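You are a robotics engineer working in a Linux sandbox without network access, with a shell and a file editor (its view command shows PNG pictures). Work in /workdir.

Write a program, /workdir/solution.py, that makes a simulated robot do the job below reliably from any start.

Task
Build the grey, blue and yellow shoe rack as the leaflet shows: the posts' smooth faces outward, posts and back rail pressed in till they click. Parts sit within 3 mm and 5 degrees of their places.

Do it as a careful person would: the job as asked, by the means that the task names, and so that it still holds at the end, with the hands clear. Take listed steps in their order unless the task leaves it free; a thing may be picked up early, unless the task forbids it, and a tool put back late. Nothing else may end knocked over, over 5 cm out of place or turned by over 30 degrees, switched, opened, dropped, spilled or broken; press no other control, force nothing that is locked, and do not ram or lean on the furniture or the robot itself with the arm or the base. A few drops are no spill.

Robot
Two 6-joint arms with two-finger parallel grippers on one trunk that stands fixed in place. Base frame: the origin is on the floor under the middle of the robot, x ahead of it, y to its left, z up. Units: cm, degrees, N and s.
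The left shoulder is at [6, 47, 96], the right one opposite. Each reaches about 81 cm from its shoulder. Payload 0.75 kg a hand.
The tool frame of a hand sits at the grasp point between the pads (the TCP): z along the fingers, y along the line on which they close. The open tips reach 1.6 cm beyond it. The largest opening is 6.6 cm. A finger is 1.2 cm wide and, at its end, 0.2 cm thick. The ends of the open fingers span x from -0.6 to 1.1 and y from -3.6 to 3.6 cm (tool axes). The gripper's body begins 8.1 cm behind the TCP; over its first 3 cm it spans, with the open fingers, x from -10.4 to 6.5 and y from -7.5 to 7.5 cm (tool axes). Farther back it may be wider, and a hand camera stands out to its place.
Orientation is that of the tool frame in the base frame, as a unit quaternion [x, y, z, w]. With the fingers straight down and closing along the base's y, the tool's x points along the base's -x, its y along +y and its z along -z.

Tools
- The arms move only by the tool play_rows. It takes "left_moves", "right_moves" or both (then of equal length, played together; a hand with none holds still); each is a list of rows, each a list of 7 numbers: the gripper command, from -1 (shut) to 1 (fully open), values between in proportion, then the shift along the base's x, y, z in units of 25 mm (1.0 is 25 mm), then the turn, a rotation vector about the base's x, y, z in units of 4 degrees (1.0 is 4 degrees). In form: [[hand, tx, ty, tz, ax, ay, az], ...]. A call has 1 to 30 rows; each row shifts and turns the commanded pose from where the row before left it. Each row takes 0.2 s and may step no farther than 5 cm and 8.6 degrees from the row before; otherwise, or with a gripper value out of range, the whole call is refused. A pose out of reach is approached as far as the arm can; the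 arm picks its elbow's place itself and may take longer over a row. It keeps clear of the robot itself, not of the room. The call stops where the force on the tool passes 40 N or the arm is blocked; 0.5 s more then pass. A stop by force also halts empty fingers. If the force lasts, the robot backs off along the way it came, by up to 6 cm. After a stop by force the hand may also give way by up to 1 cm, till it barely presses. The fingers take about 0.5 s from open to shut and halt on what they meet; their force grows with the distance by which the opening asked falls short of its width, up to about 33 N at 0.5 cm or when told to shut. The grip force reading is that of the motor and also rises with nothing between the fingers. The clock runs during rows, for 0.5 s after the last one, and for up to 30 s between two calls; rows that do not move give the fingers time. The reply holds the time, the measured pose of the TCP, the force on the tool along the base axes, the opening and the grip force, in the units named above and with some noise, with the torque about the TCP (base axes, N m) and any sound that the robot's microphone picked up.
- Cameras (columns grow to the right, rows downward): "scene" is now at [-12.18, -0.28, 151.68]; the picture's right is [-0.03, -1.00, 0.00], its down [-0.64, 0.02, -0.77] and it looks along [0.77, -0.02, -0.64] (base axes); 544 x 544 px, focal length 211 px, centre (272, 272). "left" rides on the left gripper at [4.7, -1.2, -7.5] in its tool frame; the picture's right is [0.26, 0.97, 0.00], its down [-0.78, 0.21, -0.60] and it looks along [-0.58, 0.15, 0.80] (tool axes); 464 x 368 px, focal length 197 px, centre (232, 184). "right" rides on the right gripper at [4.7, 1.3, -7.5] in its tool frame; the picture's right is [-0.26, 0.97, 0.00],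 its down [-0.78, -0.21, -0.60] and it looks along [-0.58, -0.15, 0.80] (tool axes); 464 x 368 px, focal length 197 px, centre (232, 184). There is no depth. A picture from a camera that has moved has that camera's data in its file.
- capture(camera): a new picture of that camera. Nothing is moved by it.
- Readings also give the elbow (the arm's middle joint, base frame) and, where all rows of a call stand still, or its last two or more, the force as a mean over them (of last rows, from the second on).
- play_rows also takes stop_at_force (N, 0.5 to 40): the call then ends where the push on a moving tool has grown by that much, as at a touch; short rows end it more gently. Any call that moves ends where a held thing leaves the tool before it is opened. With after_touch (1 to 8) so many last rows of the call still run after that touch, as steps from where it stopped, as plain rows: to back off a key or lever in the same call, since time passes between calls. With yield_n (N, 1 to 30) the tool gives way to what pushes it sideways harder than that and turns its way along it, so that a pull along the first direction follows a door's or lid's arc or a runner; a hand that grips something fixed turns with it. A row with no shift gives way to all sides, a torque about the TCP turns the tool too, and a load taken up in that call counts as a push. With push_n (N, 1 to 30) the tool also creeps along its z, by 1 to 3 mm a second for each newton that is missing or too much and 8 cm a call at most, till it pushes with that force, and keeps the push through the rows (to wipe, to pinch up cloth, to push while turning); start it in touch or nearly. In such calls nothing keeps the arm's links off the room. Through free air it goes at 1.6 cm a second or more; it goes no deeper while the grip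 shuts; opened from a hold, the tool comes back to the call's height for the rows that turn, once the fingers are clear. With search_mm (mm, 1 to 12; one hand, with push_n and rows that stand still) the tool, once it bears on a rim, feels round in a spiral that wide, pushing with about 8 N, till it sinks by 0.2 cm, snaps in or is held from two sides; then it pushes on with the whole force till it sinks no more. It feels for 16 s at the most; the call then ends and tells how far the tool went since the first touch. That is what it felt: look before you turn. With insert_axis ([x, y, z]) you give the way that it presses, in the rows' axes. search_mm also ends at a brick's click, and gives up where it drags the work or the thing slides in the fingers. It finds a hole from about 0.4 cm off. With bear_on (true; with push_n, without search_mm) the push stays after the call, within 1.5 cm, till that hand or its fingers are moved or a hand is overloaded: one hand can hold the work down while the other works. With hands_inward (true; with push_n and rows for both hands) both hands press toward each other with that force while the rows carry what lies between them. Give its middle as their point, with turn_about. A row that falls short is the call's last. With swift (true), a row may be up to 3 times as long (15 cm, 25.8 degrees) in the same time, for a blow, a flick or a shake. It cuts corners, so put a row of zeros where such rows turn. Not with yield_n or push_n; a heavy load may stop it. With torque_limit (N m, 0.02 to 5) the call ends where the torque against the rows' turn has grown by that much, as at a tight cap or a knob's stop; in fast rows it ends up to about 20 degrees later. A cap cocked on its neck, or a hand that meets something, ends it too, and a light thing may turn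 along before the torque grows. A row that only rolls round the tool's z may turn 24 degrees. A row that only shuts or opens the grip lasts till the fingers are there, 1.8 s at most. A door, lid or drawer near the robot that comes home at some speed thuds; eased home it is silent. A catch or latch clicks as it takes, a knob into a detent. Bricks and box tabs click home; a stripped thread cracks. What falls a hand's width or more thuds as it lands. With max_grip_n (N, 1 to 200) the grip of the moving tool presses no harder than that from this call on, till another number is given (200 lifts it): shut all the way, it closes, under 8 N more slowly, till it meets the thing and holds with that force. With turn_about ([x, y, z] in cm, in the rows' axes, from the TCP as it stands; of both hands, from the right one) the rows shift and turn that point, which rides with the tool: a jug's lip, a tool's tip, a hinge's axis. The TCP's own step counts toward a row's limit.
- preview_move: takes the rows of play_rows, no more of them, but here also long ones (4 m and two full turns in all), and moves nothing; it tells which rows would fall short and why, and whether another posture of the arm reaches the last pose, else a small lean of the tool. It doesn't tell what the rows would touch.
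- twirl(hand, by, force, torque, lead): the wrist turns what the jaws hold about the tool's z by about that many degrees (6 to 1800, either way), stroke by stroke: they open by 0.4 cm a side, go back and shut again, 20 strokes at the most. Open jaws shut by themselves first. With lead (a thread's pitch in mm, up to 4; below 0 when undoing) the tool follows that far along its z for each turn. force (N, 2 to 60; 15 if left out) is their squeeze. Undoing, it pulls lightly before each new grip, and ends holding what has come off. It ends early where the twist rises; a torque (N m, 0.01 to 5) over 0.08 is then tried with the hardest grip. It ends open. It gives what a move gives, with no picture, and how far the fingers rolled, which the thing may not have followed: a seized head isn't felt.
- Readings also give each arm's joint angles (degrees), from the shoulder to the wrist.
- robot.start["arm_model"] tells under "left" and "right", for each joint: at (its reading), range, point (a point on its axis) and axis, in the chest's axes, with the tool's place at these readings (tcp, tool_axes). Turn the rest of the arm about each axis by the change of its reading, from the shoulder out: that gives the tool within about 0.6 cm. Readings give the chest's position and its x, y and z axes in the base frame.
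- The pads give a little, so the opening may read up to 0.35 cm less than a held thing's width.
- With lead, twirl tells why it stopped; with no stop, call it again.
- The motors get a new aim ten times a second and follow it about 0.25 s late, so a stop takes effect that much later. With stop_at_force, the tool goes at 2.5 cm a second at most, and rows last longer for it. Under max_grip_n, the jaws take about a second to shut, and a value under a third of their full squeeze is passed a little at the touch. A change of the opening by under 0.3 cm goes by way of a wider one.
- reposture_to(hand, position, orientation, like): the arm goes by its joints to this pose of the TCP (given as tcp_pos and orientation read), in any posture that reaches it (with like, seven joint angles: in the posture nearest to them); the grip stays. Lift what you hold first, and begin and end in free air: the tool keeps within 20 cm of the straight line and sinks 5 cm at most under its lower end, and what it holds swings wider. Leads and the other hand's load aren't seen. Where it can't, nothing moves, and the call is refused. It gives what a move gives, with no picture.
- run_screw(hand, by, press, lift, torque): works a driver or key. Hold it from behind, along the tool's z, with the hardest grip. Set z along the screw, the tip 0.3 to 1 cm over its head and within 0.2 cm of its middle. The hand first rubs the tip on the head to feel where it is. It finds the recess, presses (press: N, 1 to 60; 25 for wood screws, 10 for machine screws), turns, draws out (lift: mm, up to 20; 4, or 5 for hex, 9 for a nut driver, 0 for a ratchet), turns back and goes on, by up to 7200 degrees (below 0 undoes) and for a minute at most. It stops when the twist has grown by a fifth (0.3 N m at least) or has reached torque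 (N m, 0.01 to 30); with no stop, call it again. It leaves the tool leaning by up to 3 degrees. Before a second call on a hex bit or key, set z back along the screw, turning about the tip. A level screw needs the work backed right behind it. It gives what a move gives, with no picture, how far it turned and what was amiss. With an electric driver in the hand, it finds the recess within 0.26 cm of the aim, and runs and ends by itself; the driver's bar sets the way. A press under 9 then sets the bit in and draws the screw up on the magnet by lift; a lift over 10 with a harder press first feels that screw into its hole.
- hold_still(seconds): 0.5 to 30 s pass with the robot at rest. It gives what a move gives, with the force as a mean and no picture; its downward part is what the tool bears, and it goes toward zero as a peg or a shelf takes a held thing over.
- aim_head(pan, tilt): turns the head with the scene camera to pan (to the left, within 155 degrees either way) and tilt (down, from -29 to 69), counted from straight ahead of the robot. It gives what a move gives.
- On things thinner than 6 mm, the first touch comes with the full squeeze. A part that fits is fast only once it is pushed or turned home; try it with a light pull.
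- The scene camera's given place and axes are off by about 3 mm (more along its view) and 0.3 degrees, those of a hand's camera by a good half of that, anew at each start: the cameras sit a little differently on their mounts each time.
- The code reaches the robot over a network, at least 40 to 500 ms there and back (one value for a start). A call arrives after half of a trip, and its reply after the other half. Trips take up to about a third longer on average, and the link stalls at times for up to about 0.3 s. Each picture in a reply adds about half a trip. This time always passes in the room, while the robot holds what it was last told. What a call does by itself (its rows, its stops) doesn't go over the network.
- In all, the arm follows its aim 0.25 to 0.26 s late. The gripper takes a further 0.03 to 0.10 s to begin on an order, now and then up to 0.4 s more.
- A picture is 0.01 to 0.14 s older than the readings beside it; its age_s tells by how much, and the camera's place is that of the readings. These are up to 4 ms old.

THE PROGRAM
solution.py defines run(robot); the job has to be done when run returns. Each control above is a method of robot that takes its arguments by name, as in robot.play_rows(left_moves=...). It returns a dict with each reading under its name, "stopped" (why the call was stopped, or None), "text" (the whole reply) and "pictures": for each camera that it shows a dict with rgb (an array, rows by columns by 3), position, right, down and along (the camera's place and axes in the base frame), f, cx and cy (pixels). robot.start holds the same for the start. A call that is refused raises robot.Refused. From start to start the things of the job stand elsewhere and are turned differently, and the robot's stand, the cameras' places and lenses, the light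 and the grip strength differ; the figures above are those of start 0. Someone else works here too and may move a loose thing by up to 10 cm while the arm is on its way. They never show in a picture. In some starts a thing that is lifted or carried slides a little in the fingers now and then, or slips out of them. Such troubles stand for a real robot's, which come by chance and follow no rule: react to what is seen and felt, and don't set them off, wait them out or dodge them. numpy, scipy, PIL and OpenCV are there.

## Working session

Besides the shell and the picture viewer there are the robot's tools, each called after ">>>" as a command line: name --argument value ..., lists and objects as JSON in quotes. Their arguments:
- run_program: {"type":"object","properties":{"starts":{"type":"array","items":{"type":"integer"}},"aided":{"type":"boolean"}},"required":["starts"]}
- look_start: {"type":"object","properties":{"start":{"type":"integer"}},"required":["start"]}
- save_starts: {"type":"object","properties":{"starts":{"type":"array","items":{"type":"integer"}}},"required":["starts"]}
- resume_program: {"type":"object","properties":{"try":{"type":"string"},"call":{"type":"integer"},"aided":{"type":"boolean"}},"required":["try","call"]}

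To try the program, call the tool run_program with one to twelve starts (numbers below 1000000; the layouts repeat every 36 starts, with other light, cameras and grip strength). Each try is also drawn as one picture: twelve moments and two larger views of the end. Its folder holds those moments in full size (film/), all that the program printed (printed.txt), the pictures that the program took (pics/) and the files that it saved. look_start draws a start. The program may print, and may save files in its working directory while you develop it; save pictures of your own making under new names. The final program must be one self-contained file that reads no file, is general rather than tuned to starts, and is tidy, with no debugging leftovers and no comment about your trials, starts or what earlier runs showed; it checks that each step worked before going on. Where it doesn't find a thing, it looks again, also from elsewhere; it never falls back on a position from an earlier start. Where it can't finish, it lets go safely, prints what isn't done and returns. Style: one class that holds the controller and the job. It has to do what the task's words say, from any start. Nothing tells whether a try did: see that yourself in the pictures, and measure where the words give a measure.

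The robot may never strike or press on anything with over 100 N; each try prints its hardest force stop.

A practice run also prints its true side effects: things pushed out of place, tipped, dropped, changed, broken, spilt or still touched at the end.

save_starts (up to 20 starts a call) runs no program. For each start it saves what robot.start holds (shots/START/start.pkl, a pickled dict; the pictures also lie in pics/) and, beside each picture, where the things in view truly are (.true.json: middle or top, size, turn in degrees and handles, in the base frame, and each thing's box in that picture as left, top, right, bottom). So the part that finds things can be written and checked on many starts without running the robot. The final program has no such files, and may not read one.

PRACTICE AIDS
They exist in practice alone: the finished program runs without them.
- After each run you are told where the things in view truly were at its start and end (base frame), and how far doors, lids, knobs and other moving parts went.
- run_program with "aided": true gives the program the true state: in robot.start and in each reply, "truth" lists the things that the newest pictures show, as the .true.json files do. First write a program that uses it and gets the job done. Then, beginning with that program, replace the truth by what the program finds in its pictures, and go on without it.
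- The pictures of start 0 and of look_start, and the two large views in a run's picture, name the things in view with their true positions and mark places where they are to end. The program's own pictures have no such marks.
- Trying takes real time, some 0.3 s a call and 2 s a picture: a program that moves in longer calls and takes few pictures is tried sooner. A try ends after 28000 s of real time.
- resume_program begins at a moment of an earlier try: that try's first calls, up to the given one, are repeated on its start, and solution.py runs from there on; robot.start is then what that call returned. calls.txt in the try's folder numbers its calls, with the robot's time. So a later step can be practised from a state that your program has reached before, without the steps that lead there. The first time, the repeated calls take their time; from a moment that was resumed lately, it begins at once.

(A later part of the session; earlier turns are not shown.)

```bash
cd /workdir && cat src/a_geom.py src/b_see.py
```

```text
from contextlib import suppress
from functools import cache, lru_cache
from itertools import product, takewhile
from types import SimpleNamespace

import cv2
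import numpy as np
from scipy.linalg import block_diag
from scipy.ndimage import gaussian_filter
from scipy.sparse.csgraph import dijkstra
from scipy.spatial.transform import Rotation

EX, EY, EZ = np.eye(3)


class Trouble(Exception):
    """A step did not work out."""


class Rec(SimpleNamespace):
    """A plain record, told from others by identity."""
    __eq__, __ne__, __hash__ = object.__eq__, object.__ne__, object.__hash__


# ---------------------------------------------------------------- poses

def rot(vector):
    """Rotation matrix of a rotation vector in degrees."""
    return cv2.Rodrigues(np.radians(np.asarray(vector, float)))[0]


def rotvec(matrix):
    return Rotation.from_matrix(matrix[:3, :3]).as_rotvec(degrees=True)


def frame(position=(0, 0, 0), rotation=None):
    """Pose matrices (any leading shape) of positions and rotations."""
    position, rotation = np.asarray(position, float), np.eye(3) if rotation is None else rotation
    T = np.zeros(np.broadcast_shapes(position.shape[:-1], rotation.shape[:-2]) + (4, 4))
    T[..., :3, :3], T[..., :3, 3], T[..., 3, 3] = rotation, position, 1
    return T


def upright(x, y, z, yaw=0.0):
    return frame((x, y, z), rot((0, 0, yaw)))


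def inv(T):
    back = np.swapaxes(T[..., :3, :3], -1, -2)
    return frame(-(back @ T[..., :3, 3:])[..., 0], back)


def apply(T, points):
    """Points moved by a pose; a stack of poses gives a stack of point sets."""
    shift = T[:3, 3] if T.ndim == 2 else T[..., None, :3, 3]
    return np.asarray(points, float) @ np.swapaxes(T[..., :3, :3], -1, -2) + shift


def moved(T, shift=(0, 0, 0), turn=(0, 0, 0), about=None):
    """T shifted and turned along the base axes; the turn is about its origin or the given point."""
    pivot = T[:3, 3] if about is None else np.asarray(about, float)
    R = rot(turn)
    return frame(pivot + R @ (T[:3, 3] - pivot) + shift, R @ T[:3, :3])


def gap(A, B):
    """Shift (cm) and turn (degrees) that take pose A to pose B, in the base axes."""
    return B[:3, 3] - A[:3, 3], rotvec(B[:3, :3] @ A[:3, :3].T)


def between(A, B, share):
    shift, turn = gap(A, B)
    return moved(A, share * shift, share * turn)


def norm(v):
    return np.linalg.norm(v, axis=-1)


def unit(v):
    v = np.asarray(v, float)
    return v / np.maximum(norm(v), 1e-12)[..., None]


def yaw_of(T):
    return np.degrees(np.arctan2(T[1, 0] - T[0, 1], T[0, 0] + T[1, 1]))


def tilt_of(T):
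    return np.degrees(np.arccos(np.clip(T[2, 2], -1, 1)))


def wrap(angle):
    return (angle + 180) % 360 - 180


# ---------------------------------------------------------------- meshes

def loft(rings):
    """Closed surface through a stack of rings; ring points i and -1-i face each other."""
    rings = np.asarray(rings, float)
    n, m = rings.shape[:2]
    faces = []
    for k in range(n - 1):
        for i in range(m):
            a, b = k * m + i, k * m + (i + 1) % m
            faces += [(a, b, b + m), (a, b + m, a + m)]
    top = (n - 1) * m
    for i in range(m // 2 - 1):
        a, b, c, d = i, i + 1, m - 2 - i, m - 1 - i
        faces += [(a, c, b), (a, d, c), (top + a, top + b, top + c), (top + a, top + c, top + d)]
    V, F = rings.reshape(-1, 3), np.array(faces)
    if np.einsum('ij,ij', V[F[:, 0]], np.cross(V[F[:, 1]], V[F[:, 2]])) < 0:
        F = F[:, ::-1]
    return V, F


def prism(outline, z0, z1):
    return loft([[(x, y, z) for x, y in outline] for z in (z0, z1)])


def block(x0, x1, y0, y1, z0, z1):
    return prism([(x0, y0), (x1, y0), (x1, y1), (x0, y1)], z0, z1)


def mesh(pieces, marks=()):
    """Triangles with their edges; marks are outlines of dark openings, counter-clockwise from outside."""
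    starts = np.cumsum([0] + [len(v) for v, _ in pieces])
    V = np.vstack([v for v, _ in pieces])
    F = np.vstack([f + s for (_, f), s in zip(pieces, starts)])
    N = unit(np.cross(V[F[:, 1]] - V[F[:, 0]], V[F[:, 2]] - V[F[:, 0]]))
    owner = {(a, b): k for k, f in enumerate(F.tolist()) for a, b in zip(f, f[1:] + f[:1])}
    E = np.array([(a, b, k, owner[b, a]) for (a, b), k in owner.items() if a < b])
    left, right = N[E[:, 2]], N[E[:, 3]]
    bend = np.sum(left * right, 1)
    convex = np.sum(np.cross(left, right) * (V[E[:, 1]] - V[E[:, 0]]), 1) > 0
    keep = convex & (bend < 0.99999)
    ends, left, right, sharp = V[E[keep, :2]], left[keep], right[keep], bend[keep] < 0.6
    index = E[keep, :2]
    is_mark = np.zeros(len(ends), bool)
    for outline in marks:
        P = np.asarray(outline, float)
        up = np.tile(unit(np.cross(P[1] - P[0], P[2] - P[1])), (len(P), 1))
        ids = len(V) + np.arange(len(P))
        V = np.vstack([V, P])
        index = np.vstack([index, np.column_stack([ids, np.roll(ids, -1)])])
        left, right = np.vstack([left, up]), np.vstack([right, up])
        sharp, is_mark = np.append(sharp, [True] * len(P)), np.append(is_mark, [True] * len(P))
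    return Rec(V=V, F=F, N=N, index=index, left=left, right=right, sharp=sharp, mark=is_mark,
               middle=(V.min(0) + V.max(0)) / 2)


# ---------------------------------------------------------------- solids: sets of boxes, for clearance and shadows

def boxes(bounds, T=np.eye(4)):
    """Boxes from rows (x0, x1, y0, y1, z0, z1) given in the frame T."""
    bounds = np.array(bounds, float).reshape(-1, 3, 2)
    return Rec(T=T @ frame(bounds.mean(2)), half=np.abs(np.diff(bounds)[..., 0]) / 2)


def joined(solids):
    return Rec(T=np.concatenate([s.T for s in solids]), half=np.concatenate([s.half for s in solids]))


def carried(T, solid, grow=0.0):
    return Rec(T=T @ solid.T, half=solid.half + grow)


def beads(solid, least=0.3):
    """Spheres (x, y, z, radius) that fill a solid."""
    found = []
    for T, half in zip(solid.T, solid.half):
        radius = max(half.min(), least)
        span = np.maximum(half - 0.9 * radius, 0)
        axes = [np.linspace(-s, s, int(np.ceil(s / radius - 0.3)) + 1) if s > 0.3 * radius else [0] for s in span]
        points = apply(T, np.stack(np.meshgrid(*axes), -1).reshape(-1, 3))
        found.append(np.column_stack([points, np.full(len(points), radius)]))
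    return np.vstack(found)


def clearance(points, radii, solid, limit=4.0):
    """Least distance (up to the limit) between each set of spheres, points[k], and a solid."""
    flat = points.reshape(-1, 3).astype(np.float32)
    radii = np.broadcast_to(radii, points.shape[:-1]).reshape(-1).astype(np.float32)
    reach = np.einsum('kij,kj->ki', np.abs(solid.T[:, :3, :3]), solid.half) + limit + radii.max()
    low, high = solid.T[:, :3, 3] - reach, solid.T[:, :3, 3] + reach
    least, (x, y, z) = np.full(len(flat), limit, np.float32), np.ascontiguousarray(flat.T)
    for k in np.flatnonzero(np.all((low < (x.max(), y.max(), z.max())) & (high > (x.min(), y.min(), z.min())), 1)):
        (x0, y0, z0), (x1, y1, z1) = low[k].tolist(), high[k].tolist()
        near = np.flatnonzero((z < z1) & (y > y0) & (y < y1) & (x > x0) & (x < x1) & (z > z0))
        out = np.abs(solid.T[k, :3, :3].T @ (flat[near] - solid.T[k, :3, 3]).T) - solid.half[k, :, None]
        distance = np.sqrt(np.sum(np.maximum(out, 0) ** 2, 0)) + np.minimum(out.max(0), 0)
        least[near] = np.minimum(least[near], distance - radii[near])
    return least.reshape(points.shape[:-1]).min(-1)


def shadowed(eye, points, solid, allowance=0.4):
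    """Which points a solid hides from the eye; what lies just within its surface doesn't count."""
    rays = points - eye
    length = norm(rays)
    offset = solid.T[:, :3, 3] - eye
    along = offset @ (rays / length[:, None]).T
    k, i = np.nonzero(np.sum(offset ** 2, 1)[:, None] - along ** 2 < np.sum(solid.half ** 2, 1)[:, None])
    start = -np.einsum('ki,kij->kj', offset, solid.T[:, :3, :3])[k]
    step = np.einsum('ki,kij->kj', rays[i], solid.T[k, :3, :3]) + 1e-9
    a, b = (-solid.half[k] - start) / step, (solid.half[k] - start) / step
    enter, leave = np.minimum(a, b).max(1), np.maximum(a, b).min(1)
    hidden = np.zeros(len(points), bool)
    hidden[i[(enter < leave) & (leave > 0) & (enter < 1 - allowance / length[i])]] = True
    return hidden


# ---------------------------------------------------------------- pictures

def ramp(value, low, high):
    return np.clip((value - low) / (high - low), 0, 1)


def camera_pose(picture):
    left, _, right = np.linalg.svd(np.column_stack([picture['right'], picture['down'], picture['along']]))
    return frame(picture['position'], left @ right)


def lens_of(picture):
    return Rec(f=picture['f'], centre=np.array([picture['cx'], picture['cy']]) - 0.5,
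               size=np.array(picture['rgb'].shape[1::-1]))


def guess_grey(picture, bluish):
    """A first idea of the grey plastic's colour, from the cast on the robot's own dark parts."""
    rgb = picture['rgb'].astype(np.float32)
    cast = rgb[(rgb.max(2) > 20) & (rgb.max(2) < 80)].mean(0) + 3
    return (165 * cast / cast[1] * np.exp([-bluish, 0, bluish])).astype(np.float32)


def make_view(picture, grey):
    """A picture prepared for fitting; grey is the plastic's colour as this camera sees it."""
    rgb = picture['rgb']
    view = Rec(rgb=rgb, image=np.sqrt(rgb / np.float32(255)), T=camera_pose(picture), screens={},
               free=np.ones(rgb.shape[:2], np.float32), **vars(lens_of(picture)))
    paint(view, grey)
    return view


def paint(view, grey):
    """Work out for every pixel how well it matches each of the kit's colours."""
    red, green, blue = (np.log(cv2.GaussianBlur(view.rgb.astype(np.float32), (0, 0), 0.7) + 3)
                        - np.log(grey + 3)).transpose(2, 0, 1)
    cool, fresh = blue - red, 2 * green - red - blue
    is_blue = ramp(cool, 0.25, 0.5)
    is_yellow = ramp(-cool, 0.4, 0.55) * ramp(fresh, 0.3, 0.48)
    # A dark face takes on the warmth of what is round it.
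    in_shade = ramp(np.exp(blue) - np.exp(red), -0.22, -0.14) * ramp(-green, 0.5, 0.8)
    is_grey = np.maximum(ramp(cool - 0.15 * np.maximum(green, -0.4), -0.12, -0.03), in_shade)
    is_grey *= (1 - is_blue) * ramp(-fresh, -0.5, -0.3) * ramp(green, -2.0, -1.5)
    is_grey *= 1 - ramp(view.rgb.min(2).astype(np.float32), 238, 250)
    is_wood = ramp(-cool, 0.25, 0.36) * (1 - is_yellow) * ramp(green, -1.0, -0.7) * ramp(fresh, -0.1, 0.0)
    dark = ramp(cv2.dilate(green, np.ones((9, 9))) - green, 0.2, 0.6)
    colours = {'blue': is_blue, 'yellow': is_yellow, 'grey': is_grey, 'wood': is_wood, 'hole': dark}
    view.colours = {name: value.astype(np.float32) for name, value in colours.items()}
    blurred.cache_clear()


def clear_of_fingers(view, mount, width):
    """Mask of a hand camera's picture that leaves out its own fingers."""
    rings = ((1.6, -0.45, 0.85, 0, 0.25), (-3.6, -2.0, 2.3, 0.2, 2.3), (-4.6, -2.3, 2.6, 0.2, 2.8),
             (-5.6, -2.5, 2.6, 0.4, 2.8), (-7.5, -2, 2.3, 0.4, 2.8))
    free = np.ones(view.size[::-1], np.uint8)
    for s in (1, -1):
        corners = [(x, s * (width / 2 + y), z) for z, x0, x1, y0, y1 in rings for x in (x0, x1) for y in (y0, y1)]
        cv2.fillConvexPoly(free, cv2.convexHull(np.round(pixels(view, apply(inv(mount), corners))).astype(np.int32)), 0)
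    return cv2.erode(free, np.ones((9, 9))).astype(np.float32)


@lru_cache(maxsize=56)
def blurred(view, name, scale):
    """A colour map, or the stack of edge maps for eight directions, smoothed over so many pixels."""
    if name != 'edges':
        return cv2.GaussianBlur(view.colours[name] * view.free, (0, 0), scale)
    if scale:
        return cv2.GaussianBlur(blurred(view, name, 0), (0, 0), scale)
    smooth = cv2.GaussianBlur(view.image, (0, 0), 0.8)
    gx, gy = cv2.Sobel(smooth, -1, 1, 0) / 8, cv2.Sobel(smooth, -1, 0, 1) / 8
    xx, xy, yy = [np.einsum('ijk,ijk->ij', a, b) for a, b in ((gx, gx), (gx, gy), (gy, gy))]
    strength = np.sqrt(xx + yy)
    thin = strength / (0.012 + cv2.dilate(strength, np.ones((5, 5))))
    weight = thin ** 2 * view.free / np.maximum(np.hypot(xx - yy, 2 * xy), 1e-9)
    angle = np.arange(8) * np.pi / 4
    turns = np.array([np.cos(angle), np.sin(angle)], np.float32)
    return (255 * np.maximum(np.dstack([(xx - yy) * weight, 2 * xy * weight]) @ turns, 0) ** 2).astype(np.uint8)


def pixels(view, points):
    """Picture coordinates of points given in the camera's frame."""
    return points[..., :2] / np.maximum(points[..., 2:], 0.3) * view.f + view.centre


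def lookup(image, uv):
    shape = uv.shape[:-1]
    if not uv.size:
        return np.zeros(shape + image.shape[2:], np.float32)
    grid = np.clip(uv, -9, 9999).astype(np.float32).reshape(-1, shape[-1], 2)
    values = cv2.remap(image, grid, None, cv2.INTER_LINEAR, borderMode=cv2.BORDER_REPLICATE)
    return values.reshape(shape + image.shape[2:])


def inside(view, uv, margin=4):
    return np.all((uv > margin) & (uv < view.size - 1 - margin), -1)


def biggest_patch(view, colour, height, low, high):
    """Middle of the largest patch of a colour within bounds on a level plane."""
    x, y = np.meshgrid(np.arange(low[0], high[0], 0.5), np.arange(low[1], high[1], 0.5))
    uv = pixels(view, apply(inv(view.T), np.dstack([x, y, np.full_like(x, height)])))
    mask = (lookup(view.colours[colour], uv) > 0.5) & inside(view, uv)
    mask = cv2.morphologyEx(mask.astype(np.uint8), cv2.MORPH_CLOSE, np.ones((3, 3)))
    mask = cv2.morphologyEx(mask, cv2.MORPH_OPEN, np.ones((13, 13)))
    count, _, stats, middles = cv2.connectedComponentsWithStats(mask)
    if count < 2:
        raise Trouble(f'no {colour} shelf is to be seen')
    return np.r_[low + 0.5 * middles[1 + stats[1:, 4].argmax()], height]


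def select(samples, keep):
    return Rec(**{name: value[keep] for name, value in vars(samples).items()})


def depth_at(view, shape, T, uv):
    """Depth of a mesh (at pose T in the base frame) along the rays through the pixels; inf where they miss it."""
    depth = np.full(len(uv), np.inf)
    T = inv(view.T) @ T
    X, some = apply(T, shape.V), np.arange(len(uv))
    if X[:, 2].min() > 0.5:
        corners = pixels(view, X)
        some = np.flatnonzero(np.all((uv >= corners.min(0)) & (uv <= corners.max(0)), 1))
    if not len(some) or X[:, 2].max() < 0:
        return depth
    tri, normal = X[shape.F], shape.N @ T[:3, :3].T
    offset = np.sum(normal * tri[:, 0], 1)
    keep = (offset < 0) & (tri[:, :, 2].max(1) > 0)
    tri, normal, offset = tri[keep], normal[keep], offset[keep]
    rays = np.column_stack([(uv[some] - view.centre) / view.f, np.ones(len(some))]).astype(np.float32)
    sides = np.cross(np.roll(tri, -1, 1), tri).astype(np.float32)
    i, k = np.nonzero((rays @ sides[:, 0].T >= 0) & (rays @ sides[:, 1].T >= 0) & (rays @ sides[:, 2].T >= 0))
    np.minimum.at(depth, some[i], offset[k] / np.minimum(np.sum(rays[i] * normal[k], 1), -1e-9))
    return depth


def in_sight(view, points, skip=()):
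    """Which points lie in the picture with no known thing, other than those to skip, in front of them."""
    X = apply(inv(view.T), points)
    uv = pixels(view, X)
    seen = inside(view, uv) & (X[:, 2] > 2) & (lookup(view.free, uv) > 0.9)
    screens = [solid for name, solid in view.screens.items() if name not in skip]
    if screens and seen.any():
        seen[seen] = ~shadowed(view.T[:3, 3], points[seen], joined(screens))
    return seen


RIM, CREASE, HOLE = range(3)


def outline(view, body, T, spacing):
    """Points along those edges of a body at pose T that the view shows."""
    shape, C = body.shape, inv(view.T) @ T
    eye = inv(C)[:3, 3]
    A, B = shape.V[shape.index[:, 0]], shape.V[shape.index[:, 1]]
    front_l, front_r = np.sum((eye - A) * shape.left, 1) > 0, np.sum((eye - A) * shape.right, 1) > 0
    rim = front_l != front_r
    a, b = apply(C, A), apply(C, B)
    edges = np.flatnonzero((rim | (shape.sharp & front_l)) & (np.maximum(a[:, 2], b[:, 2]) > 2))
    a, b = a[edges], b[edges]
    length = norm(np.cross(b - a, unit(a + b))) * view.f / np.maximum((a[:, 2] + b[:, 2]) / 2, 5)
    length *= np.where(shape.mark[edges], max(1.0, spacing / 1.5), 1)
    count = np.diff(np.floor(np.r_[0, np.cumsum(length)] / spacing + 0.5)).astype(int)
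    edge = np.repeat(edges, count)
    t = (np.arange(count.sum()) - np.repeat(np.cumsum(count) - count, count) + 0.5) / np.repeat(count, count)
    samples = Rec(point=A[edge] + t[:, None] * (B - A)[edge], edge=edge, t=t,
                  along=unit(B - A)[edge] * np.where(front_l[edge], 1, -1)[:, None],
                  kind=np.where(shape.mark[edge], HOLE, np.where(rim[edge], RIM, CREASE)))
    X, uv, normal, _ = placed(view, T, samples, np.zeros(3))
    seen = in_sight(view, apply(T, samples.point), [body.name])
    some = np.flatnonzero(seen)
    beside = uv + 0.3 * normal * (samples.kind == RIM)[:, None]
    seen[some] = depth_at(view, shape, T, beside[some]) > X[some, 2] * 0.99 - 0.1
    return select(samples, seen)


def placed(view, T, samples, pivot):
    """Camera coordinates, pixels and outward normals of outline points, and how the points move along
    those normals as the body shifts (cm) and turns (degrees) about the pivot."""
    C = inv(view.T) @ T
    X = apply(C, samples.point)
    uv = pixels(view, X)
    tangent = unit(pixels(view, X + 0.01 * samples.along @ C[:3, :3].T) - uv)
    normal = np.column_stack([-tangent[:, 1], tangent[:, 0]])
    depth = np.maximum(X[:, 2:], 0.5)
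    pull = np.column_stack([normal, -np.sum(normal * X[:, :2], 1) / depth[:, 0]]) * view.f / depth @ view.T[:3, :3].T
    return X, uv, normal, np.hstack([pull, np.radians(np.cross(apply(T, samples.point) - pivot, pull))])


def measure(view, colour, kind, uv, normal, reach):
    """Offset along the normal to the best edge within reach of each point, and the trust put in it."""
    offsets = np.arange(-reach - 2, reach + 2.01, 0.5)
    line, aside = uv[:, None] + offsets[:, None] * normal[:, None], normal[:, None, ::-1] * (1, -1)
    middle, flank_a, flank_b = (lookup(view.image, line + k * aside) for k in (0, 1, -1))
    profile = (middle + flank_a + flank_b) / 3
    step = profile[:, 2:] - profile[:, :-2]
    strength = norm(step)
    peak = (strength[:, 3:-3] >= strength[:, 4:-2]) & (strength[:, 3:-3] >= strength[:, 2:-4])
    match = lookup(view.colours[colour], line)
    fitting = np.where((kind == RIM)[:, None], 0.35 + 0.65 * match[:, :-8] * (1 - 0.5 * match[:, 8:]), 0.7)
    fitting = np.where((kind == HOLE)[:, None], step[:, 3:-3].sum(-1) > 0, fitting)
    skew = norm(flank_a - flank_b)[:, 4:-4] / 2
    value = ramp(strength[:, 3:-3] - skew, 0.008, 0.05) * peak * fitting
    k = (value * np.exp(-(offsets[4:-4] / reach) ** 2)).argmax(1)
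    i = np.arange(len(k))
    a, b, c = strength[i, k + 2], strength[i, k + 3], strength[i, k + 4]
    return offsets[k + 4] + np.clip(0.25 * (a - c) / np.minimum(a - 2 * b + c, -1e-6), -0.3, 0.3), value[i, k]


def stirred(T, twists, pivot):
    """Poses that come of T by twists (shift in cm, turn in degrees about the pivot, base axes)."""
    R = Rotation.from_rotvec(twists[..., 3:], degrees=True).as_matrix()
    return frame(pivot + twists[..., :3] + R @ (T[:3, 3] - pivot), R @ T[:3, :3])


def twist_to(T, goal, pivot):
    R = goal[:3, :3] @ T[:3, :3].T
    return np.r_[goal[:3, 3] - pivot - R @ (T[:3, 3] - pivot), rotvec(R)]


def search(sights, cov, rng, count=2000):
    """Move the sights (a body at pose T in a view, each) together, within their joint spread cov,
    to where outlines and colours match best. Tells whether there was room to search."""
    outlines = [outline(s.view, s.body, s.T, 3) for s in sights]
    outlines = [select(samples, samples.kind != CREASE) for samples in outlines]
    shares = np.sqrt([len(samples.kind) for samples in outlines])
    if shares.max() < 3:
        return False
    sets, effect = [], np.zeros_like(cov)
    for k, (s, samples) in enumerate(zip(sights, outlines)):
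        samples = select(samples, rng.permutation(len(samples.kind))[:int(180 * shares[k] / shares.sum())])
        if len(samples.kind):
            _, _, normal, slope = placed(s.view, s.T, samples, s.pivot)
            effect[6 * k:6 * k + 6, 6 * k:6 * k + 6] = slope.T @ slope
            sets.append((k, s, samples, normal))
    total, root = sum(len(samples.kind) for _, _, samples, _ in sets), np.linalg.cholesky(cov)
    power, ways = np.linalg.eigh(root.T @ effect @ root / total)
    if power.sum() < 1.5:
        return False
    power, ways = power[power > 0.1], (root @ ways[:, power > 0.1]).T.reshape(-1, len(sights), 6)
    cloud = rng.normal(size=(count if power.sum() > 25 else count // 3, len(power)))
    cloud *= rng.uniform(0.5, 1.5, (len(cloud), 1))
    cloud[0] = 0
    for scale in [s for s in (6, 4, 3, 2, 1.4, 1, 1) if s <= max(np.sqrt(power.sum()) / 2.2, 1)]:
        score = -0.004 * total * np.sum(cloud ** 2, 1)
        for k, s, samples, normal in sets:
            score += likeness(s.view, s.body.colour, stirred(s.T, cloud @ ways[:, k], s.pivot), samples, normal, scale)
        best = cloud[np.argsort(-score)[:20]]
        steps = rng.normal(size=(600, len(power))) * rng.uniform(0.3, 1.6, (600, 1))
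        cloud = np.vstack([best, np.repeat(best, 30, 0) + steps / np.sqrt(3 + 5 * power / scale ** 2)])
    for k, s in enumerate(sights):
        s.T = stirred(s.T, best[0] @ ways[:, k], s.pivot)
    return True


def likeness(view, colour, poses, samples, normal, scale):
    """For each pose, how well the outline's points meet edges and the body's colour, at a blur of scale pixels."""
    C = (inv(view.T) @ poses).astype(np.float32)
    x, y, z = (C[:, k, :3] @ samples.point.T.astype(np.float32) + C[:, k, 3:] for k in range(3))
    z = view.f / np.maximum(z, 1)
    (cx, cy), (width, height) = view.centre.tolist(), view.size.tolist()
    u, v = np.clip(x * z + cx, 0, width - 1), np.clip(y * z + cy, 0, height - 1)
    rim, (du, dv) = samples.kind == RIM, (normal.T * (scale + 0.6)).astype(np.float32)
    paint_map = blurred(view, colour, 0.7 * scale)
    within, without = (cv2.remap(paint_map, u + s * du, v + s * dv, cv2.INTER_LINEAR) for s in (-1, 1))
    score = (within - 0.8 * without) @ rim.astype(np.float32)
    if not rim.all():
        score += 1.5 * cv2.remap(blurred(view, 'hole', scale), u[:, ~rim], v[:, ~rim], cv2.INTER_LINEAR).sum(1)
    turn = np.round(np.arctan2(dv, du) * 8 / np.pi).astype(np.int32) % 8
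    cell = ((v + 0.5).astype(np.int32) * width + (u + 0.5).astype(np.int32)) * 8 + turn
    return score + 1.5 / 255 * (1 + 0.8 * scale) ** 0.7 * blurred(view, 'edges', 0.8 * scale).take(cell).sum(1)


def refine(sights, cov, reaches=(3, 2.5, 2, 1.5)):
    """Least-squares fit of the sights' outlines to the edges, with the joint spread cov about their expected
    poses. Notes in each what its picture tells (info, pull) and the share of its outline that found an edge."""
    outlines = [outline(s.view, s.body, s.T, 2.5) for s in sights]
    prior = np.linalg.inv(cov)
    for reach in reaches:
        for s, samples in zip(sights, outlines):
            _, uv, normal, s.slope = placed(s.view, s.T, samples, s.pivot)
            s.offset, s.trust = measure(s.view, s.body.colour, samples.kind, uv, normal, reach)
            # Neighbouring points err alike, so a long outline counts for less than its number of points.
            s.weight = s.trust * np.where(samples.kind == CREASE, 0.3, 1) / (0.7 + 0.004 * s.trust.sum())
        start = np.concatenate([twist_to(s.expected, s.T, s.pivot) for s in sights])
        change = np.zeros((len(sights), 6))
        for _ in range(4):
            for s, step in zip(sights, change):
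                weighted = s.slope.T * s.weight / (1 + ((s.offset - s.slope @ step) / (0.4 * reach)) ** 2) ** 2
                s.info, s.pull = weighted @ s.slope, weighted @ s.offset
            change = np.linalg.solve(block_diag(*[s.info for s in sights]) + prior,
                                     np.concatenate([s.pull for s in sights]) - prior @ start).reshape(-1, 6)
        for s, step in zip(sights, change):
            s.T, s.pull, s.offset = stirred(s.T, step, s.pivot), s.pull - s.info @ step, s.offset - s.slope @ step
    for s, samples in zip(sights, outlines):
        hit = (np.abs(s.offset) < 1) * ramp(s.trust, 0, 0.3)
        main, holes = samples.kind != CREASE, samples.kind == HOLE
        _, uv, normal, _ = placed(s.view, s.T, samples, s.pivot)
        s.painted = lookup(s.view.colours[s.body.colour], uv - 1.5 * normal)[main].sum()
        s.count, s.support = main.sum(), hit[main].sum() / max(main.sum(), 1)
        s.holes = np.array([hit[holes].sum(), holes.sum()])


def silhouette(view, shape, T):
    """Mask of the pixels that a mesh covers."""
    mask, X = np.zeros(view.size[::-1], np.uint8), apply(inv(view.T) @ T, shape.V)
    corners = np.round(np.clip(pixels(view, X), -3000, 3000) * 4).astype(np.int32)
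    front = np.sum((shape.N @ (view.T[:3, :3].T @ T[:3, :3]).T) * X[shape.F[:, 0]], 1) < 0
    for face in shape.F[front & (X[shape.F, 2].min(1) > 0.3)]:
        cv2.fillConvexPoly(mask, corners[face], 1, shift=2)
    return mask


def best_line(volume, length, slopes, rng):
    """Middle (in cells), direction and mean value of the line that lies best in a volume, at one of the slopes."""
    ways = np.array([rot((0, 0, yaw)) @ rot((0, -slope, 0)) @ EX for slope in slopes
                     for yaw in range(0, 360, 10 + slope // 3)])
    middles = rng.permutation(np.argwhere(volume >= min(0.5 * volume.max(), volume.max())))[:1500]
    steps = np.round(ways[:, None] * np.linspace(-0.5, 0.5, 13)[:, None] * length).astype(int)
    cells = np.clip(middles[:, None, None] + steps, 0, np.array(volume.shape) - 1)
    score = volume[cells[..., 0], cells[..., 1], cells[..., 2]].mean(-1)
    i, k = np.unravel_index(score.argmax(), score.shape)
    middle, way, cells = middles[i], ways[k], np.argwhere(volume > 0.4 * score[i, k])
    for _ in range(2):
        along = (cells - middle) @ way
        near = cells[(np.abs(along) < length / 2 + 1) & (norm(cells - middle - np.outer(along, way)) < 2.8)]
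        if len(near) > 20:
            weights = volume[tuple(near.T)] ** 2
            middle = weights @ near / weights.sum()
            way = np.linalg.eigh(np.cov(near.T, aweights=weights) + 8 * np.outer(ways[k], ways[k]))[1][:, 2]
    return middle, way, score[i, k]


def ribs_agree(view, thing, T):
    """Weighted evidence (-1 to 1), and its weight, that a post at T has ribs inside and none outside."""
    eye = apply(inv(T), view.T[:3, 3])
    facing = unit(eye - (0, 0, 6.5))[0]
    weight = ramp(abs(facing), 0.4, 0.7) * ramp(-norm(eye), -50, -30)
    x = -0.05 if facing > 0 else -WALL
    points = apply(T, [(x, y, z) for y in (-0.5, 0, 0.5) for z in np.arange(2.0, 11.5, 0.4)])
    points = points[in_sight(view, points, [thing.name])]
    if len(points) < 30 or not weight:
        return np.zeros(2)
    uv = [pixels(view, apply(inv(view.T), points + step * T[:3, 2])) for step in (-0.35, 0, 0.35)]
    before, at, after = (np.log(lookup(view.image, spot).mean(1) + 0.05) for spot in uv)
    ribbed = 2 * ramp(np.log(np.median(np.abs(before + after - 2 * at)) + 1e-6), np.log(0.007), np.log(0.02)) - 1
    return np.array([ribbed * np.sign(-facing), 1]) * weight
```

```bash
cd /workdir && cat src/c_arm.py src/d_kit.py
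```

```text
# ---------------------------------------------------------------- the arms

SIDES = {'left': -1, 'right': 1}
DOWNWARD = np.diag([-1.0, 1, -1])
UPPER, FORE, HAND = np.array([5.95, 0, 30.0]), 30.0, 19.98
# The wrist is kept bent to one side, so that every tool pose has one posture.
LOW = np.array([-80, -75, 42, -172, 12, -172.0])
HIGH = np.array([115, 68, 168, 172, 122, 172.0])
# Joint readings that a row may ask for without falling short.
STOPS = np.array([[-173, -102, 16, -173, -103, -173], [173, 69, 176, 173, 124.5, 173]])


def other(hand):
    return 'left' if hand == 'right' else 'right'


def shoulder(hand):
    return np.array([6.0, -47.0 * SIDES[hand], 96.0])


# The platform, the mast, and the arms' mounts.
BODY = joined([boxes([(-40, 22, -62, 62, 0, 84), (-40, -4, -18, 18, 84, 165)]),
               *[boxes([(-11, 11, -11, 11, -12, -9.5), (-7, 7, -7, 7, -12, 7)], frame(shoulder(hand)))
                 for hand in SIDES]])


def spin(axis, angle):
    """Rotation matrices about a coordinate axis for an array of angles in degrees."""
    angle = np.radians(angle)
    R = np.zeros(np.shape(angle) + (3, 3))
    i, j = (axis + 1) % 3, (axis + 2) % 3
    R[..., axis, axis] = 1
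    R[..., i, i] = R[..., j, j] = np.cos(angle)
    R[..., j, i] = np.sin(angle)
    R[..., i, j] = -R[..., j, i]
    return R


def links(hand, q):
    """Joint axes, joint places, elbow, wrist and tool pose for joint angles (any leading shape)."""
    q, s = np.asarray(q, float), SIDES[hand]
    waist = spin(2, s * q[..., 0])
    upper = waist @ spin(1, q[..., 1])
    fore = upper @ spin(1, q[..., 2])
    rolled = fore @ spin(2, s * q[..., 3])
    tool = rolled @ spin(1, q[..., 4]) @ spin(2, s * q[..., 5])
    elbow = shoulder(hand) + upper @ UPPER
    wrist = elbow + FORE * fore[..., 2]
    base = np.broadcast_to(shoulder(hand), elbow.shape)
    axes = np.stack([s * waist[..., 2], waist[..., 1], waist[..., 1], s * fore[..., 2], rolled[..., 1],
                     s * tool[..., 2]], -2)
    places = np.stack([base, base, elbow, wrist, wrist, wrist], -2)
    return Rec(axes=axes, places=places, elbow=elbow, wrist=wrist, T=frame(wrist + HAND * tool[..., 2], tool))


def joints_for(hand, T):
    """Joint angles for tool poses (any leading shape); see slack for whether they can be taken."""
    s, R = SIDES[hand], T[..., :3, :3]
    w = T[..., :3, 3] - HAND * R[..., 2] - shoulder(hand)
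    upper, offset = norm(UPPER), np.arctan2(UPPER[0], UPPER[2])
    bend = np.arccos(np.clip((norm(w) ** 2 - upper ** 2 - FORE ** 2) / (2 * upper * FORE), -1, 1))
    waist = np.degrees(np.arctan2(w[..., 1], w[..., 0]))
    lift = np.arctan2(norm(w[..., :2]), w[..., 2]) - np.arctan2(FORE * np.sin(bend), upper + FORE * np.cos(bend))
    M = np.swapaxes(spin(2, waist) @ spin(1, np.degrees(lift + bend)), -1, -2) @ R
    rest = np.degrees([lift - offset, bend + offset, s * np.arctan2(M[..., 1, 2], M[..., 0, 2]),
                       np.arccos(np.clip(M[..., 2, 2], -1, 1)), s * np.arctan2(M[..., 2, 1], -M[..., 2, 0])])
    return np.stack([s * waist, *rest], -1)


def slack(q):
    """Degrees left to the nearest limit; below zero the posture is out of reach."""
    return np.minimum(q - LOW, HIGH - q).min(-1)


def hand_solid(hand, width):
    """Fingers, gripper body and cameras in the tool frame."""
    finger = np.array([(-0.6, 1.05, 0, 0.5, 0.4, 1.6), (-1.15, 1.45, 0, 1.0, -1.0, 0.4),
                       (-1.7, 2.0, 0, 1.6, -2.8, -1.0), (-2.5, 2.6, 0.2, 2.4, -8.1, -2.8)])
    finger[:, 2:4] += width / 2
    y = 1.3 * SIDES[hand]
    body = [(-2.3, 2.3, -7.5, 7.5, -11.3, -8.1), (-11.5, -2.3, -2.4, 2.4, -14, -8.6),
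            (2.3, 6.7, y - 1.6, y + 1.6, -10.2, -7.1), (-3, 3, -3, 3, -22.5, -11.3)]
    return boxes([*finger, *finger * (1, 1, -1, -1, 1, 1), *body])


def limb_solid(hand, q):
    """Forearm and upper arm in the base frame."""
    arm = links(hand, q)
    fore, upper = (np.column_stack([np.cross(arm.axes[1], way), arm.axes[1], way])
                   for way in (unit(arm.wrist - arm.elbow), unit(arm.elbow - shoulder(hand))))
    return joined([boxes((-3, 3, -3.5, 3.5, -3, 32), frame(arm.elbow, fore)),
                   boxes((-5, 4, -5, 5, 0, 33), frame(shoulder(hand), upper))])


def whole_arm(hand, T, width, grow=0.0):
    return joined([carried(T, hand_solid(hand, width), grow), limb_solid(hand, joints_for(hand, T))])


def room_for(hand, q, spheres, solid, limit=4.0):
    """Clearance from a solid of the arm at the postures q; spheres are those that ride with the tool."""
    arm = links(hand, q)
    along = np.linspace(0, 1, 9)[:, None]
    points = np.concatenate([apply(arm.T, spheres[:, :3]),
                             arm.elbow[:, None] + along * (arm.wrist - arm.elbow)[:, None]], 1)
    return clearance(points, np.r_[spheres[:, 3], np.full(9, 3.8)], solid, limit)


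def strides(a, b, length):
    """Postures from a to b, so spaced that nothing on the arm goes much farther than length between two."""
    count = int(np.ceil(norm((b - a) * (0.9, 0.9, 0.7, 0.35, 0.45, 0.25)) / length))
    return np.linspace(a, b, max(count, 1) + 1)


def route(hand, start, goal, room, rng, trials=1500):
    """Postures that lead from start to goal with clearance, or None; room(q) gives the clearance of postures.
    Two trees grow toward each other. Less clearance is asked for near tight ends, and if they fail to meet."""
    ends, weights, margin = np.array([start, goal]), np.array([0.9, 0.9, 0.7, 0.3, 0.4, 0.2]), 2.5
    tight = np.minimum(room(ends), margin) - 0.35

    def advance(a, b):
        """The free part of the straight way from a to b, and whether that is all of it."""
        q = strides(a, b, 1.5)
        for first in range(0, len(q), 16):
            some = q[first:first + 16]
            away = np.maximum(norm((some[:, None] - ends) * weights) - 2, 0)
            free = room(some) >= np.minimum(margin, (tight + 0.1 * away).min(1))
            if not free.all():
                return q[:first + free.argmin()], False
        return q, True

    def grow(tree, target):
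        """Add a branch toward the target. Gives the way to its end from the root, and whether it got there."""
        way = tree[norm((np.array([way[-1] for way in tree]) - target) * weights).argmin()]
        q, arrived = advance(way[-1], target)
        if arrived or len(q) > 3:
            tree.append(way + [q[-1 if arrived else -2]])
            return tree[-1], arrived
        return None, False

    trees = [[start]], [[goal]]
    for trial in range(trials):
        margin, own, far = max(2.5 - 0.5 * (trial // 150), 1.0), trees[trial % 2], trees[1 - trial % 2]
        target = own[rng.integers(len(own))][-1]
        if not trial:
            target = goal
        elif rng.uniform() < 0.6:
            size = rng.uniform(0.15, 1)
            T = links(hand, target).T @ frame(-12 * size * rng.uniform() * EZ)
            T = moved(T, size * (rng.normal(size=3) * 7 + (-3, 0, 16)), size * rng.normal(size=3) * 12)
            target = joints_for(hand, T)
        else:
            toward = rng.uniform() * (far[rng.integers(len(far))][-1] - target)
            target = target + toward + rng.normal(size=6) * 9 / weights
        way, _ = grow(own, np.clip(target, LOW + 2, HIGH - 2) if trial else target)
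        rest, met = grow(far, way[-1]) if way else (None, False)
        if met:
            stops = (way + rest[-2::-1])[::-1 if trial % 2 else 1]
            for _ in range(2):
                marks = np.vstack([strides(a, b, 14)[:-1] for a, b in zip(stops, stops[1:])] + [goal])
                stops, k = [start], 0
                while k < len(marks) - 1:
                    k = next(i for i in range(len(marks) - 1, k, -1) if i == k + 1 or advance(marks[k], marks[i])[1])
                    stops.append(marks[k])
            return stops
    return None


# ---------------------------------------------------------------- the kit
# A post has its origin at the foot, on the middle of its smooth face, x outward and z up. A shelf has its origin on
# the middle of its top, y toward the back. The rail has its origin at the foot of its back, the board on its top.

TABLE = 74.0
WIDE, DEEP, ROUND, THICK = 12.52, 13.02, 2.70, 1.7
POST, PEG, WALL, RAIL = 13.13, 1.46, 0.76, 4.45
LEVELS = POST * np.array([0, 0.012, 0.035, 0.07, 0.11, 0.16, 0.25, 0.45, 0.62, 0.74, 0.82, 0.88, 0.93, 0.965, 0.988, 1])
STANDING = np.array([[1, 0, 0], [0, 0, 1], [0, -1, 0.0]])


def bend(along, depth, radius):
    """Plan of the points that lie so far along, and so deep under, a flat or rounded face."""
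    along, depth = np.broadcast_arrays(np.asarray(along, float), depth)
    if not radius:
        return np.stack([-depth, along], -1)
    angle = np.clip(along / radius, -np.pi / 4, np.pi / 4)
    extra, r = along - angle * radius, radius - depth
    return np.stack([r * np.cos(angle) - extra * np.sin(angle) - radius, r * np.sin(angle) + extra * np.cos(angle)], -1)


def face_at(along, radius):
    """Frame on such a face, x outward."""
    return upright(*bend(along, 0.0, radius), 0, np.clip(np.degrees(along / radius), -45, 45) if radius else 0)


def level(T, plan, z=0.0):
    return apply(T, np.column_stack([plan, np.full(len(plan), z)]))


def oblong(T, half, near, far):
    return level(T, [(-near, -half), (-near, half), (-far, half), (-far, -half)])


def corner_site(side, back=DEEP):
    cut = ROUND * (1 - np.sqrt(0.5))
    return upright(side * (WIDE - cut), back - cut, 0, 90 - 45 * side)


def side_site(side):
    return upright(side * WIDE, -5.51, 0, 90 - 90 * side)


def post_shape(radius, widths, peg, tabs):
    rings = []
    for z, width in zip(LEVELS, widths):
        arc = np.linspace(-1, 1, 7) * min(radius * np.pi / 4, width - 0.05) if radius else []
        along = np.r_[-width, arc, width]
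        rings.append(level(np.eye(4), np.vstack([bend(along, 0.0, radius), bend(along, WALL, radius)[::-1]]), z))
    pegs = [prism(oblong(face_at(s, radius), 0.555, 0.28, 0.65)[:, :2], -PEG, 0) for s in (-peg, peg)]
    return mesh([loft(rings), *pegs,
                 *[prism(oblong(face_at(s, radius), 0.56, 0.25, 0.63)[:, :2], POST, 14.44) for s in tabs]])


def shelf_shape():
    def ring(inset, z):
        corner = level(corner_site(1), bend(np.linspace(-1, 1, 7) * ROUND * np.pi / 4, inset, ROUND), z)
        return np.vstack([corner, (corner * (-1, 1, 1))[::-1], corner * (-1, -1, 1), (corner * (1, -1, 1))[::-1]])
    holes = [oblong(site, 0.63, 0.24, 0.75) for side in (1, -1) for s in (1, -1)
             for site in (corner_site(side) @ face_at(2.16 * s, ROUND), side_site(side) @ face_at(1.55 * s, 0))]
    return mesh([loft([ring(-0.08, -THICK), ring(-0.08, -0.3), ring(0.0, 0)])], holes)


def rail_shape():
    def ring(z):
        along = np.r_[-3.03, np.linspace(-1, 1, 7) * ROUND * np.pi / 4]
        outer, inner = (level(corner_site(1, 0), bend(along, depth, ROUND), z) for depth in (0.0, WALL))
        return np.vstack([outer, (outer * (-1, 1, 1))[::-1], inner * (-1, 1, 1), inner[::-1]])
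    pegs = [prism(oblong(corner_site(side, 0) @ face_at(2.17 * s, ROUND), 0.555, 0.28, 0.65)[:, :2], -PEG, 0)
            for side in (1, -1) for s in (1, -1)]
    return mesh([loft([ring(0), ring(RAIL)]), *pegs])


def corner_solid(T, spans):
    """A rounded wall from rows (half its length, from z, to z)."""
    solids = [boxes((-WALL - 0.05, 0, -0.85, 0.85, spans[0][1], spans[-1][2]), T)]
    for s in (1, -1):
        solids += [boxes((-WALL, 0, -1.0 * s, (width - 1.8) * s, z0, z1), T @ face_at(1.8 * s, ROUND))
                   for width, z0, z1 in spans]
    return joined(solids)


def board_blocks():
    holders = [(x - 3.58, x + 3.58, y - 2.98, y + 2.98, 0, 1.67) for x in (-10.5, 0.5)
               for y in (21.9, 30.9, -21.07, -30.07)]
    bars = [(-11, 3, *sorted((y + 0.96 * s, y + 2.13 * s)), 0, 4.96) for y in (40.5, -40.5) for s in (1, -1)]
    return [(-17, 17, -44, 44, -0.75, 0), *holders, *bars, (7.78, 8.53, -39.7, -13.8, 0, 0.46),
            (12.3, 13.06, -39.7, -13.8, 0, 2.48)]


# Where the board's holders take the parts.
HOLDERS = {
    **{f'{colour} corner post {k + 1}': upright(x + 0.35, -21.85 - 9 * k, 1.71, -45)
       for colour, x in (('grey', -10.5), ('blue', 0.5)) for k in (0, 1)},
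    **{f'{colour} side post {k + 1}': upright(x, 21 + 9 * k, 1.71, -90)
       for colour, x in (('grey', -10.5), ('blue', 0.5)) for k in (0, 1)},
    'blue shelf': frame((-4, 41.35, 13.1), STANDING), 'yellow shelf': frame((-4, -39.65, 13.1), STANDING),
    'yellow rail': upright(12.0, -26.5, 1.47, -90)}

KINDS = {
    'side post': Rec(
        shape=post_shape(0, [3.29, 3.29, 2.64, 2.18, 1.91, 1.63, 1.55, 1.51, 1.56, 1.71, 1.99, 2.35, 2.78, 3.22,
                             3.78, 3.78], 1.54, (-3.09, 0, 3.09)),
        solid=boxes([(-WALL, 0, -w, w, z0, z1)
                     for w, z0, z1 in ((2.1, -PEG, 11), (3.2, 0, 0.8), (2.7, 11, 12.3), (3.7, 12.3, 14.44))])),
    'corner post': Rec(
        shape=post_shape(ROUND, [3.05, 3.05, 2.64, 2.31, 2.14, 2.02, 1.97, 1.97, 1.99, 2.05, 2.14, 2.31, 2.62, 3.07,
                                 3.7, 3.7], 2.175, (0,)),
        solid=joined([corner_solid(np.eye(4), ((2.9, -PEG, 0.8), (2.05, 0.8, 11.7), (3.5, 11.7, POST))),
                      boxes((-WALL, 0, -0.6, 0.6, POST, 14.44))])),
    'shelf': Rec(shape=shelf_shape(),
                 solid=boxes([(-12.6, 12.6, -11.6, 11.6, -THICK, 0), (-11.1, 11.1, -13.1, 13.1, -THICK, 0)])),
    'rail': Rec(shape=rail_shape(), solid=joined([boxes((-10.2, 10.2, -WALL, 0, 0, RAIL)),
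                                                  *[corner_solid(corner_site(side, 0), ((3.0, -PEG, RAIL),))
                                                    for side in (1, -1)]])),
    'board': Rec(shape=mesh([block(*bounds) for bounds in board_blocks()]), solid=boxes(board_blocks())),
}


def grip_set(rows):
    """Grips, each both ways up, from rows (point, way of the fingers, closing line, width, costs to hold and press)."""
    rows = [(frame(point, np.column_stack([np.cross(s * closing, way), s * closing, way])), *rest)
            for point, way, closing, *rest in rows for s in (1, -1)]
    return Rec(**dict(zip(('T', 'width', 'hold', 'press'), map(np.array, zip(*rows)))))


def leaning(pitch, toward):
    """The way straight down, swung by pitch degrees toward a level direction."""
    return np.sin(np.radians(pitch)) * toward - np.cos(np.radians(pitch)) * EZ


def side_post_grips():
    rows = [((-0.4, 0, 11.8), -EZ, EX, 0.8, 0, 0)]
    for s in (1, -1):
        rows += [((-0.4, 0, 11.8), leaning(s * pitch, EY), EX, 0.8, pitch / 60, pitch / 40) for pitch in (15, 30, 45)]
        rows += [((-0.4, 1.6 * s, 12.2), leaning(-s * pitch, EY), EX, 0.8, 0.2 + pitch / 90, 0.3 + pitch / 60)
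                 for pitch in (20, 40, 55, 70, 90)]
        rows += [((-0.4, y * s, 12.8), leaning(-s * pitch, EY), EX, 0.8, 1.0, 1.6)
                 for y, pitch in ((0.8, 56), (2.4, 44), (2.4, 50))]
        for z in (2.8, 5.2, 8.0):
            rows += [((-0.38, 0, z), leaning(s * pitch, EY), EX, 0.8, 0.2, 0.8) for pitch in (35, 50, 70, 90, 110, 130)]
        for z in (4.0, 6.8):
            rows += [((-0.38, 0, z), leaning(s * pitch, EX), EY, 3.8, 9, 20) for pitch in (45, 60, 75, 90, 110, 130)]
            for pitch in (65, 90, 115):
                way = leaning(s * pitch, EX)
                rows.append(((-0.38 + 0.45 * s, 0, z) - (1.6 + 0.6 * abs(way[2])) * way, way, EY, 3.8, 9, 20))
    return grip_set(rows)


def corner_post_grips():
    rows = [((-0.4, 0, 12.5), leaning(pitch, EY), EX, 0.8, abs(pitch) / 60, abs(pitch) / 40) for pitch in (-10, 0, 10)]
    for s in (1, -1):
        for z in (2.8, 5.2, 8.0):
            rows += [((-0.63, 0.3 * s, z), leaning(s * pitch, EY), EX, 1.3, 0.6, 1.2)
                     for pitch in (60, 75, 90, 110, 130)]
        # The wall near one edge, and the flat wings at the head.
        for along, z, pitches, width, hold in ((1.0, 3.0, (50, 70, 90, 110, 130), 1.0, 1.2),
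                                               (1.0, 9.0, (50, 70, 90, 110, 130), 1.0, 1.2),
                                               (2.9, 12.5, (0, 25, 50, 70, 90, 115), 0.8, 1.4)):
            face = face_at(along * s, ROUND)
            for pitch in pitches:
                way = leaning(-s * pitch, face[:3, 1])
                rows.append((apply(face, (-0.45, 0, z)) - 0.7 * way, way, face[:3, 0], width, hold, 13))
        for z in (3.2, 6.0, 8.8):
            rows += [((-0.8, 0, z), leaning(s * pitch, EX), EY, 3.6, 0.6, 1.3) for pitch in (45, 60, 75, 90, 110, 130)]
            for pitch in (50, 70, 90, 110, 130):
                way = leaning(s * pitch, EX)
                rows.append(((0.05 if s > 0 else -1.75, 0, z) - 1.6 * way - 0.6 * s * abs(way[2]) * EX, way, EY, 3.6,
                             1.0 + abs(pitch - 90) / 60, 6))
    return grip_set(rows)


def shelf_grips():
    rows = []
    for k in range(4):
        T = upright(0, 0, -THICK / 2, 90 * k)
        out, half = (WIDE, DEEP) if k % 2 == 0 else (DEEP, WIDE)
        for along in (-9.5, -5.0, -1.5, 1.5, 5.0, 9.5):
            for swing in (-45, -22, 0, 22, 45):
                if along * swing >= 0 or abs(along) < 9:
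                    rows.append((apply(T, (out - 1.6, along, 0)), T[:3, :3] @ rot((0, 0, swing)) @ -EX, EZ, THICK,
                                 abs(along) / 12 + abs(swing) / 90, abs(along) / 12 + abs(swing) / 90))
    return grip_set(rows)


def rail_grips():
    rows = []
    for x in (-7.5, -4, 0, 4, 7.5):
        for pitch in (-60, -45, -30, -15, 0, 15, 30, 45, 60, 150, 180, 210):
            rows.append(((x, -WALL / 2, 2.7 if pitch < 90 else 1.8), leaning(pitch, EX), EY, 0.8,
                         abs(x) / 10 + min(abs(pitch), 60) / 120, abs(x) / 3 + abs(pitch) / 60))
    rows += [((x, -WALL / 2, 4.3), leaning(pitch, EX), EY, 0.8, 1.5, 2 + abs(x) / 3) for x in (-5, 0, 5)
             for pitch in (-20, 0, 20)]
    for s in (1, -1):
        # The turned-in ends, and the wall from edge to edge.
        for pitch in (-60, -40, -20, 0, 20, 40, 60, 90, 120, 140, 160, 180):
            way = leaning(pitch, EY)
            rows.append(((s * (WIDE - WALL / 2), -2.75, RAIL / 2) - (0.5 + 0.6 * abs(way[2])) * way, way, EX,
                         0.8, 1.6, 9))
        for x in (-6.5, 0, 6.5):
            for pitch in (-35, 0, 35):
                way = rot((0, 0, pitch)) @ (s * EY)
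                rows.append(((x, 0.05 if s > 0 else -1.6, RAIL / 2) - (1.6 + 0.6 * abs(way[0])) * way, way, EZ, RAIL,
                             3.0 if s > 0 else 1.4, 9))
    return grip_set(rows)


KINDS['side post'].grips, KINDS['corner post'].grips = side_post_grips(), corner_post_grips()
KINDS['shelf'].grips, KINDS['rail'].grips = shelf_grips(), rail_grips()
OPENING, BACK = 2.2, 4.5


def backed(T, distance):
    return T @ frame((0, 0, -distance))


@cache
def hand_spheres(hand, width):
    bar_corners = [(x, y, -8.9, 0.8) for x in (-1.5, 1.5) for y in (-6.7, 6.7)]
    return np.vstack([beads(hand_solid(hand, width)), bar_corners])


def opening_for(width):
    return min(round(width + OPENING, 1), 6.6)


@cache
def closing_spheres(hand, width):
    """The open hand, and its fingertips as they close on that width."""
    shut = hand_spheres(hand, max(width, 0.0))
    return np.vstack([hand_spheres(hand, opening_for(width)), shut[shut[:, 2] > 0.4]])


def room_beside(grips, T, width):
    """How far the open hand keeps, in each of the grips, from another hand that holds the part at T."""
    return clearance(grips.swept, grips.radii, carried(T, hand_solid('right', opening_for(width))), 2.0).min(1)


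def hand_points(tools, widths):
    """Spheres of the open hand on its way to each of the tool poses: their places and radii."""
    spheres = np.array([hand_spheres('left', opening_for(width)) for width in widths])
    return np.stack([apply(backed(tools, back), spheres[..., :3]) for back in (0, 2, BACK)], 1), spheres[:, None, :, 3]


@cache
def grips_of(kind):
    """The grips of a kind in which the open hand keeps off the part, and which pairs leave room for both hands."""
    grips = KINDS[kind].grips
    grips = select(grips, clearance(*hand_points(grips.T, grips.width), KINDS[kind].solid).min(1) > 0.15)
    swept, grips.radii = hand_points(grips.T, grips.width)
    grips.swept = swept[:, ::2]
    room = np.array([room_beside(grips, T, width) for T, width in zip(grips.T, grips.width)])
    grips.apart = np.minimum(room, room.T)
    return grips


def scoops():
    """Picks of a lying shelf: at a slant and wide open, with one finger just under an edge."""
    for (k, T), up, slant, back in product(enumerate(grips_of('shelf').T), (1, -1), range(10, 46, 7), (0, 0.6, 1.2)):
        out = np.trunc(T[:3, 3] / 10.5)
        if out @ T[:3, 2] < -0.9:
            corner = T[:3, 3] + 1.6 * out - up * THICK / 2 * EZ
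            tool = moved(moved(backed(T, back), 2.05 * up * EZ), turn=up * slant * np.cross(out, EZ), about=corner)
            yield k, tool, 4.4, slant / 20 + 2.5 * back


def slanted(kind, daring):
    """Picks of a part that may be met at a slant round its long axis, since it rolls straight as the fingers shut.
    Daring ones are also swung and shifted along the pads."""
    grips, axis, rng = grips_of(kind), KINDS[kind].spine[:3, 2], np.random.default_rng(0)
    most = {'shelf': 0, 'rail': 58}.get(kind, 36)
    for slant in np.linspace(-most, most, 41 if daring else 2 * round(most / 12) + 1):
        slants = slant * (np.abs(grips.T[:, :3, 1] @ axis) < 0.5)
        along, swing, twist, aside, back = daring * rng.uniform((-1.2, -14, -9, -0.6, 0), (1.2, 14, 9, 0.6, 0.45),
                                                                (len(slants), 5)).T
        along *= np.abs(grips.T[:, :3, 1] @ axis) < 0.3
        tools = np.array([moved(T @ moved(np.eye(4), (0, y, -b), (0, s, t), 0.8 * EZ), a * axis, angle * axis,
                                apply(T, 0.8 * EZ))
                          for T, angle, a, s, t, y, b in zip(grips.T, slants, along, swing, twist, aside, back)])
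        room = clearance(*hand_points(tools, grips.width), KINDS[kind].solid).min(1)
        clear = (room > 0.15) & (daring | (slants == slant))
        cost = (slants / 24) ** 2 + 0.3 * np.abs(along) + 2 * back + (twist / 9) ** 2 + 2 * aside ** 2
        yield from ((k, tools[k], grips.width[k], cost[k]) for k in np.flatnonzero(clear))


@cache
def picks_of(kind, daring):
    """Tool poses for taking a resting part, each with the grip that comes of it, the width to allow for, and a cost."""
    picks = scoops() if kind == 'shelf' and daring else slanted(kind, daring)
    return Rec(**dict(zip(('grip', 'T', 'width', 'cost'), map(np.array, zip(*picks)))))


def entry_of(kind, way, lean):
    """How a part goes into its holes: it leans and is drawn along the way, with the tip of a peg lowest."""
    pegs = KINDS[kind].shape.V[KINDS[kind].shape.V[:, 2] < -1]
    lowest = pegs @ lean > (pegs @ lean).max() - 0.02
    return Rec(way=unit(way), turn=np.cross(EZ, lean), tip=pegs[lowest].mean(0))


def leant(entry, height):
    """Pose against its place of a part about to enter, with the tip at that height over the shelf."""
    return moved(np.eye(4), (PEG + height) * EZ - LEAD * entry.way, entry.turn, entry.tip)


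LEAD = 0.4
KINDS['corner post'].entries = [entry_of('corner post', (-1, 0, 0), (-12, 0, 0))]
KINDS['side post'].entries = [entry_of('side post', (-1, s, 0), (-10, 9 * s, 0)) for s in (1, -1)]
KINDS['rail'].entries = [entry_of('rail', (s, -1, 0), (3 * s, -10, 0)) for s in (1, -1)]
for name in ('corner post', 'side post'):
    KINDS[name].telling = [(-0.5, y, z) for y in (-1.6, 1.6) for z in (0.3, 0.3, 2, 2, 5, 9)]
    KINDS[name].spine, KINDS[name].length = frame((-0.6, 0, 6.6)), 14.0
KINDS['rail'].spine, KINDS['rail'].length = frame((0, -0.6, 2.2), rot((0, 90, 0))), 23.0
KINDS['shelf'].spine = np.eye(4)
KINDS['rail'].telling = [(x, y, z) for x, y in ((-12, -3), (-9, 0), (9, 0), (12, -3)) for z in (0.3, 3)]
```

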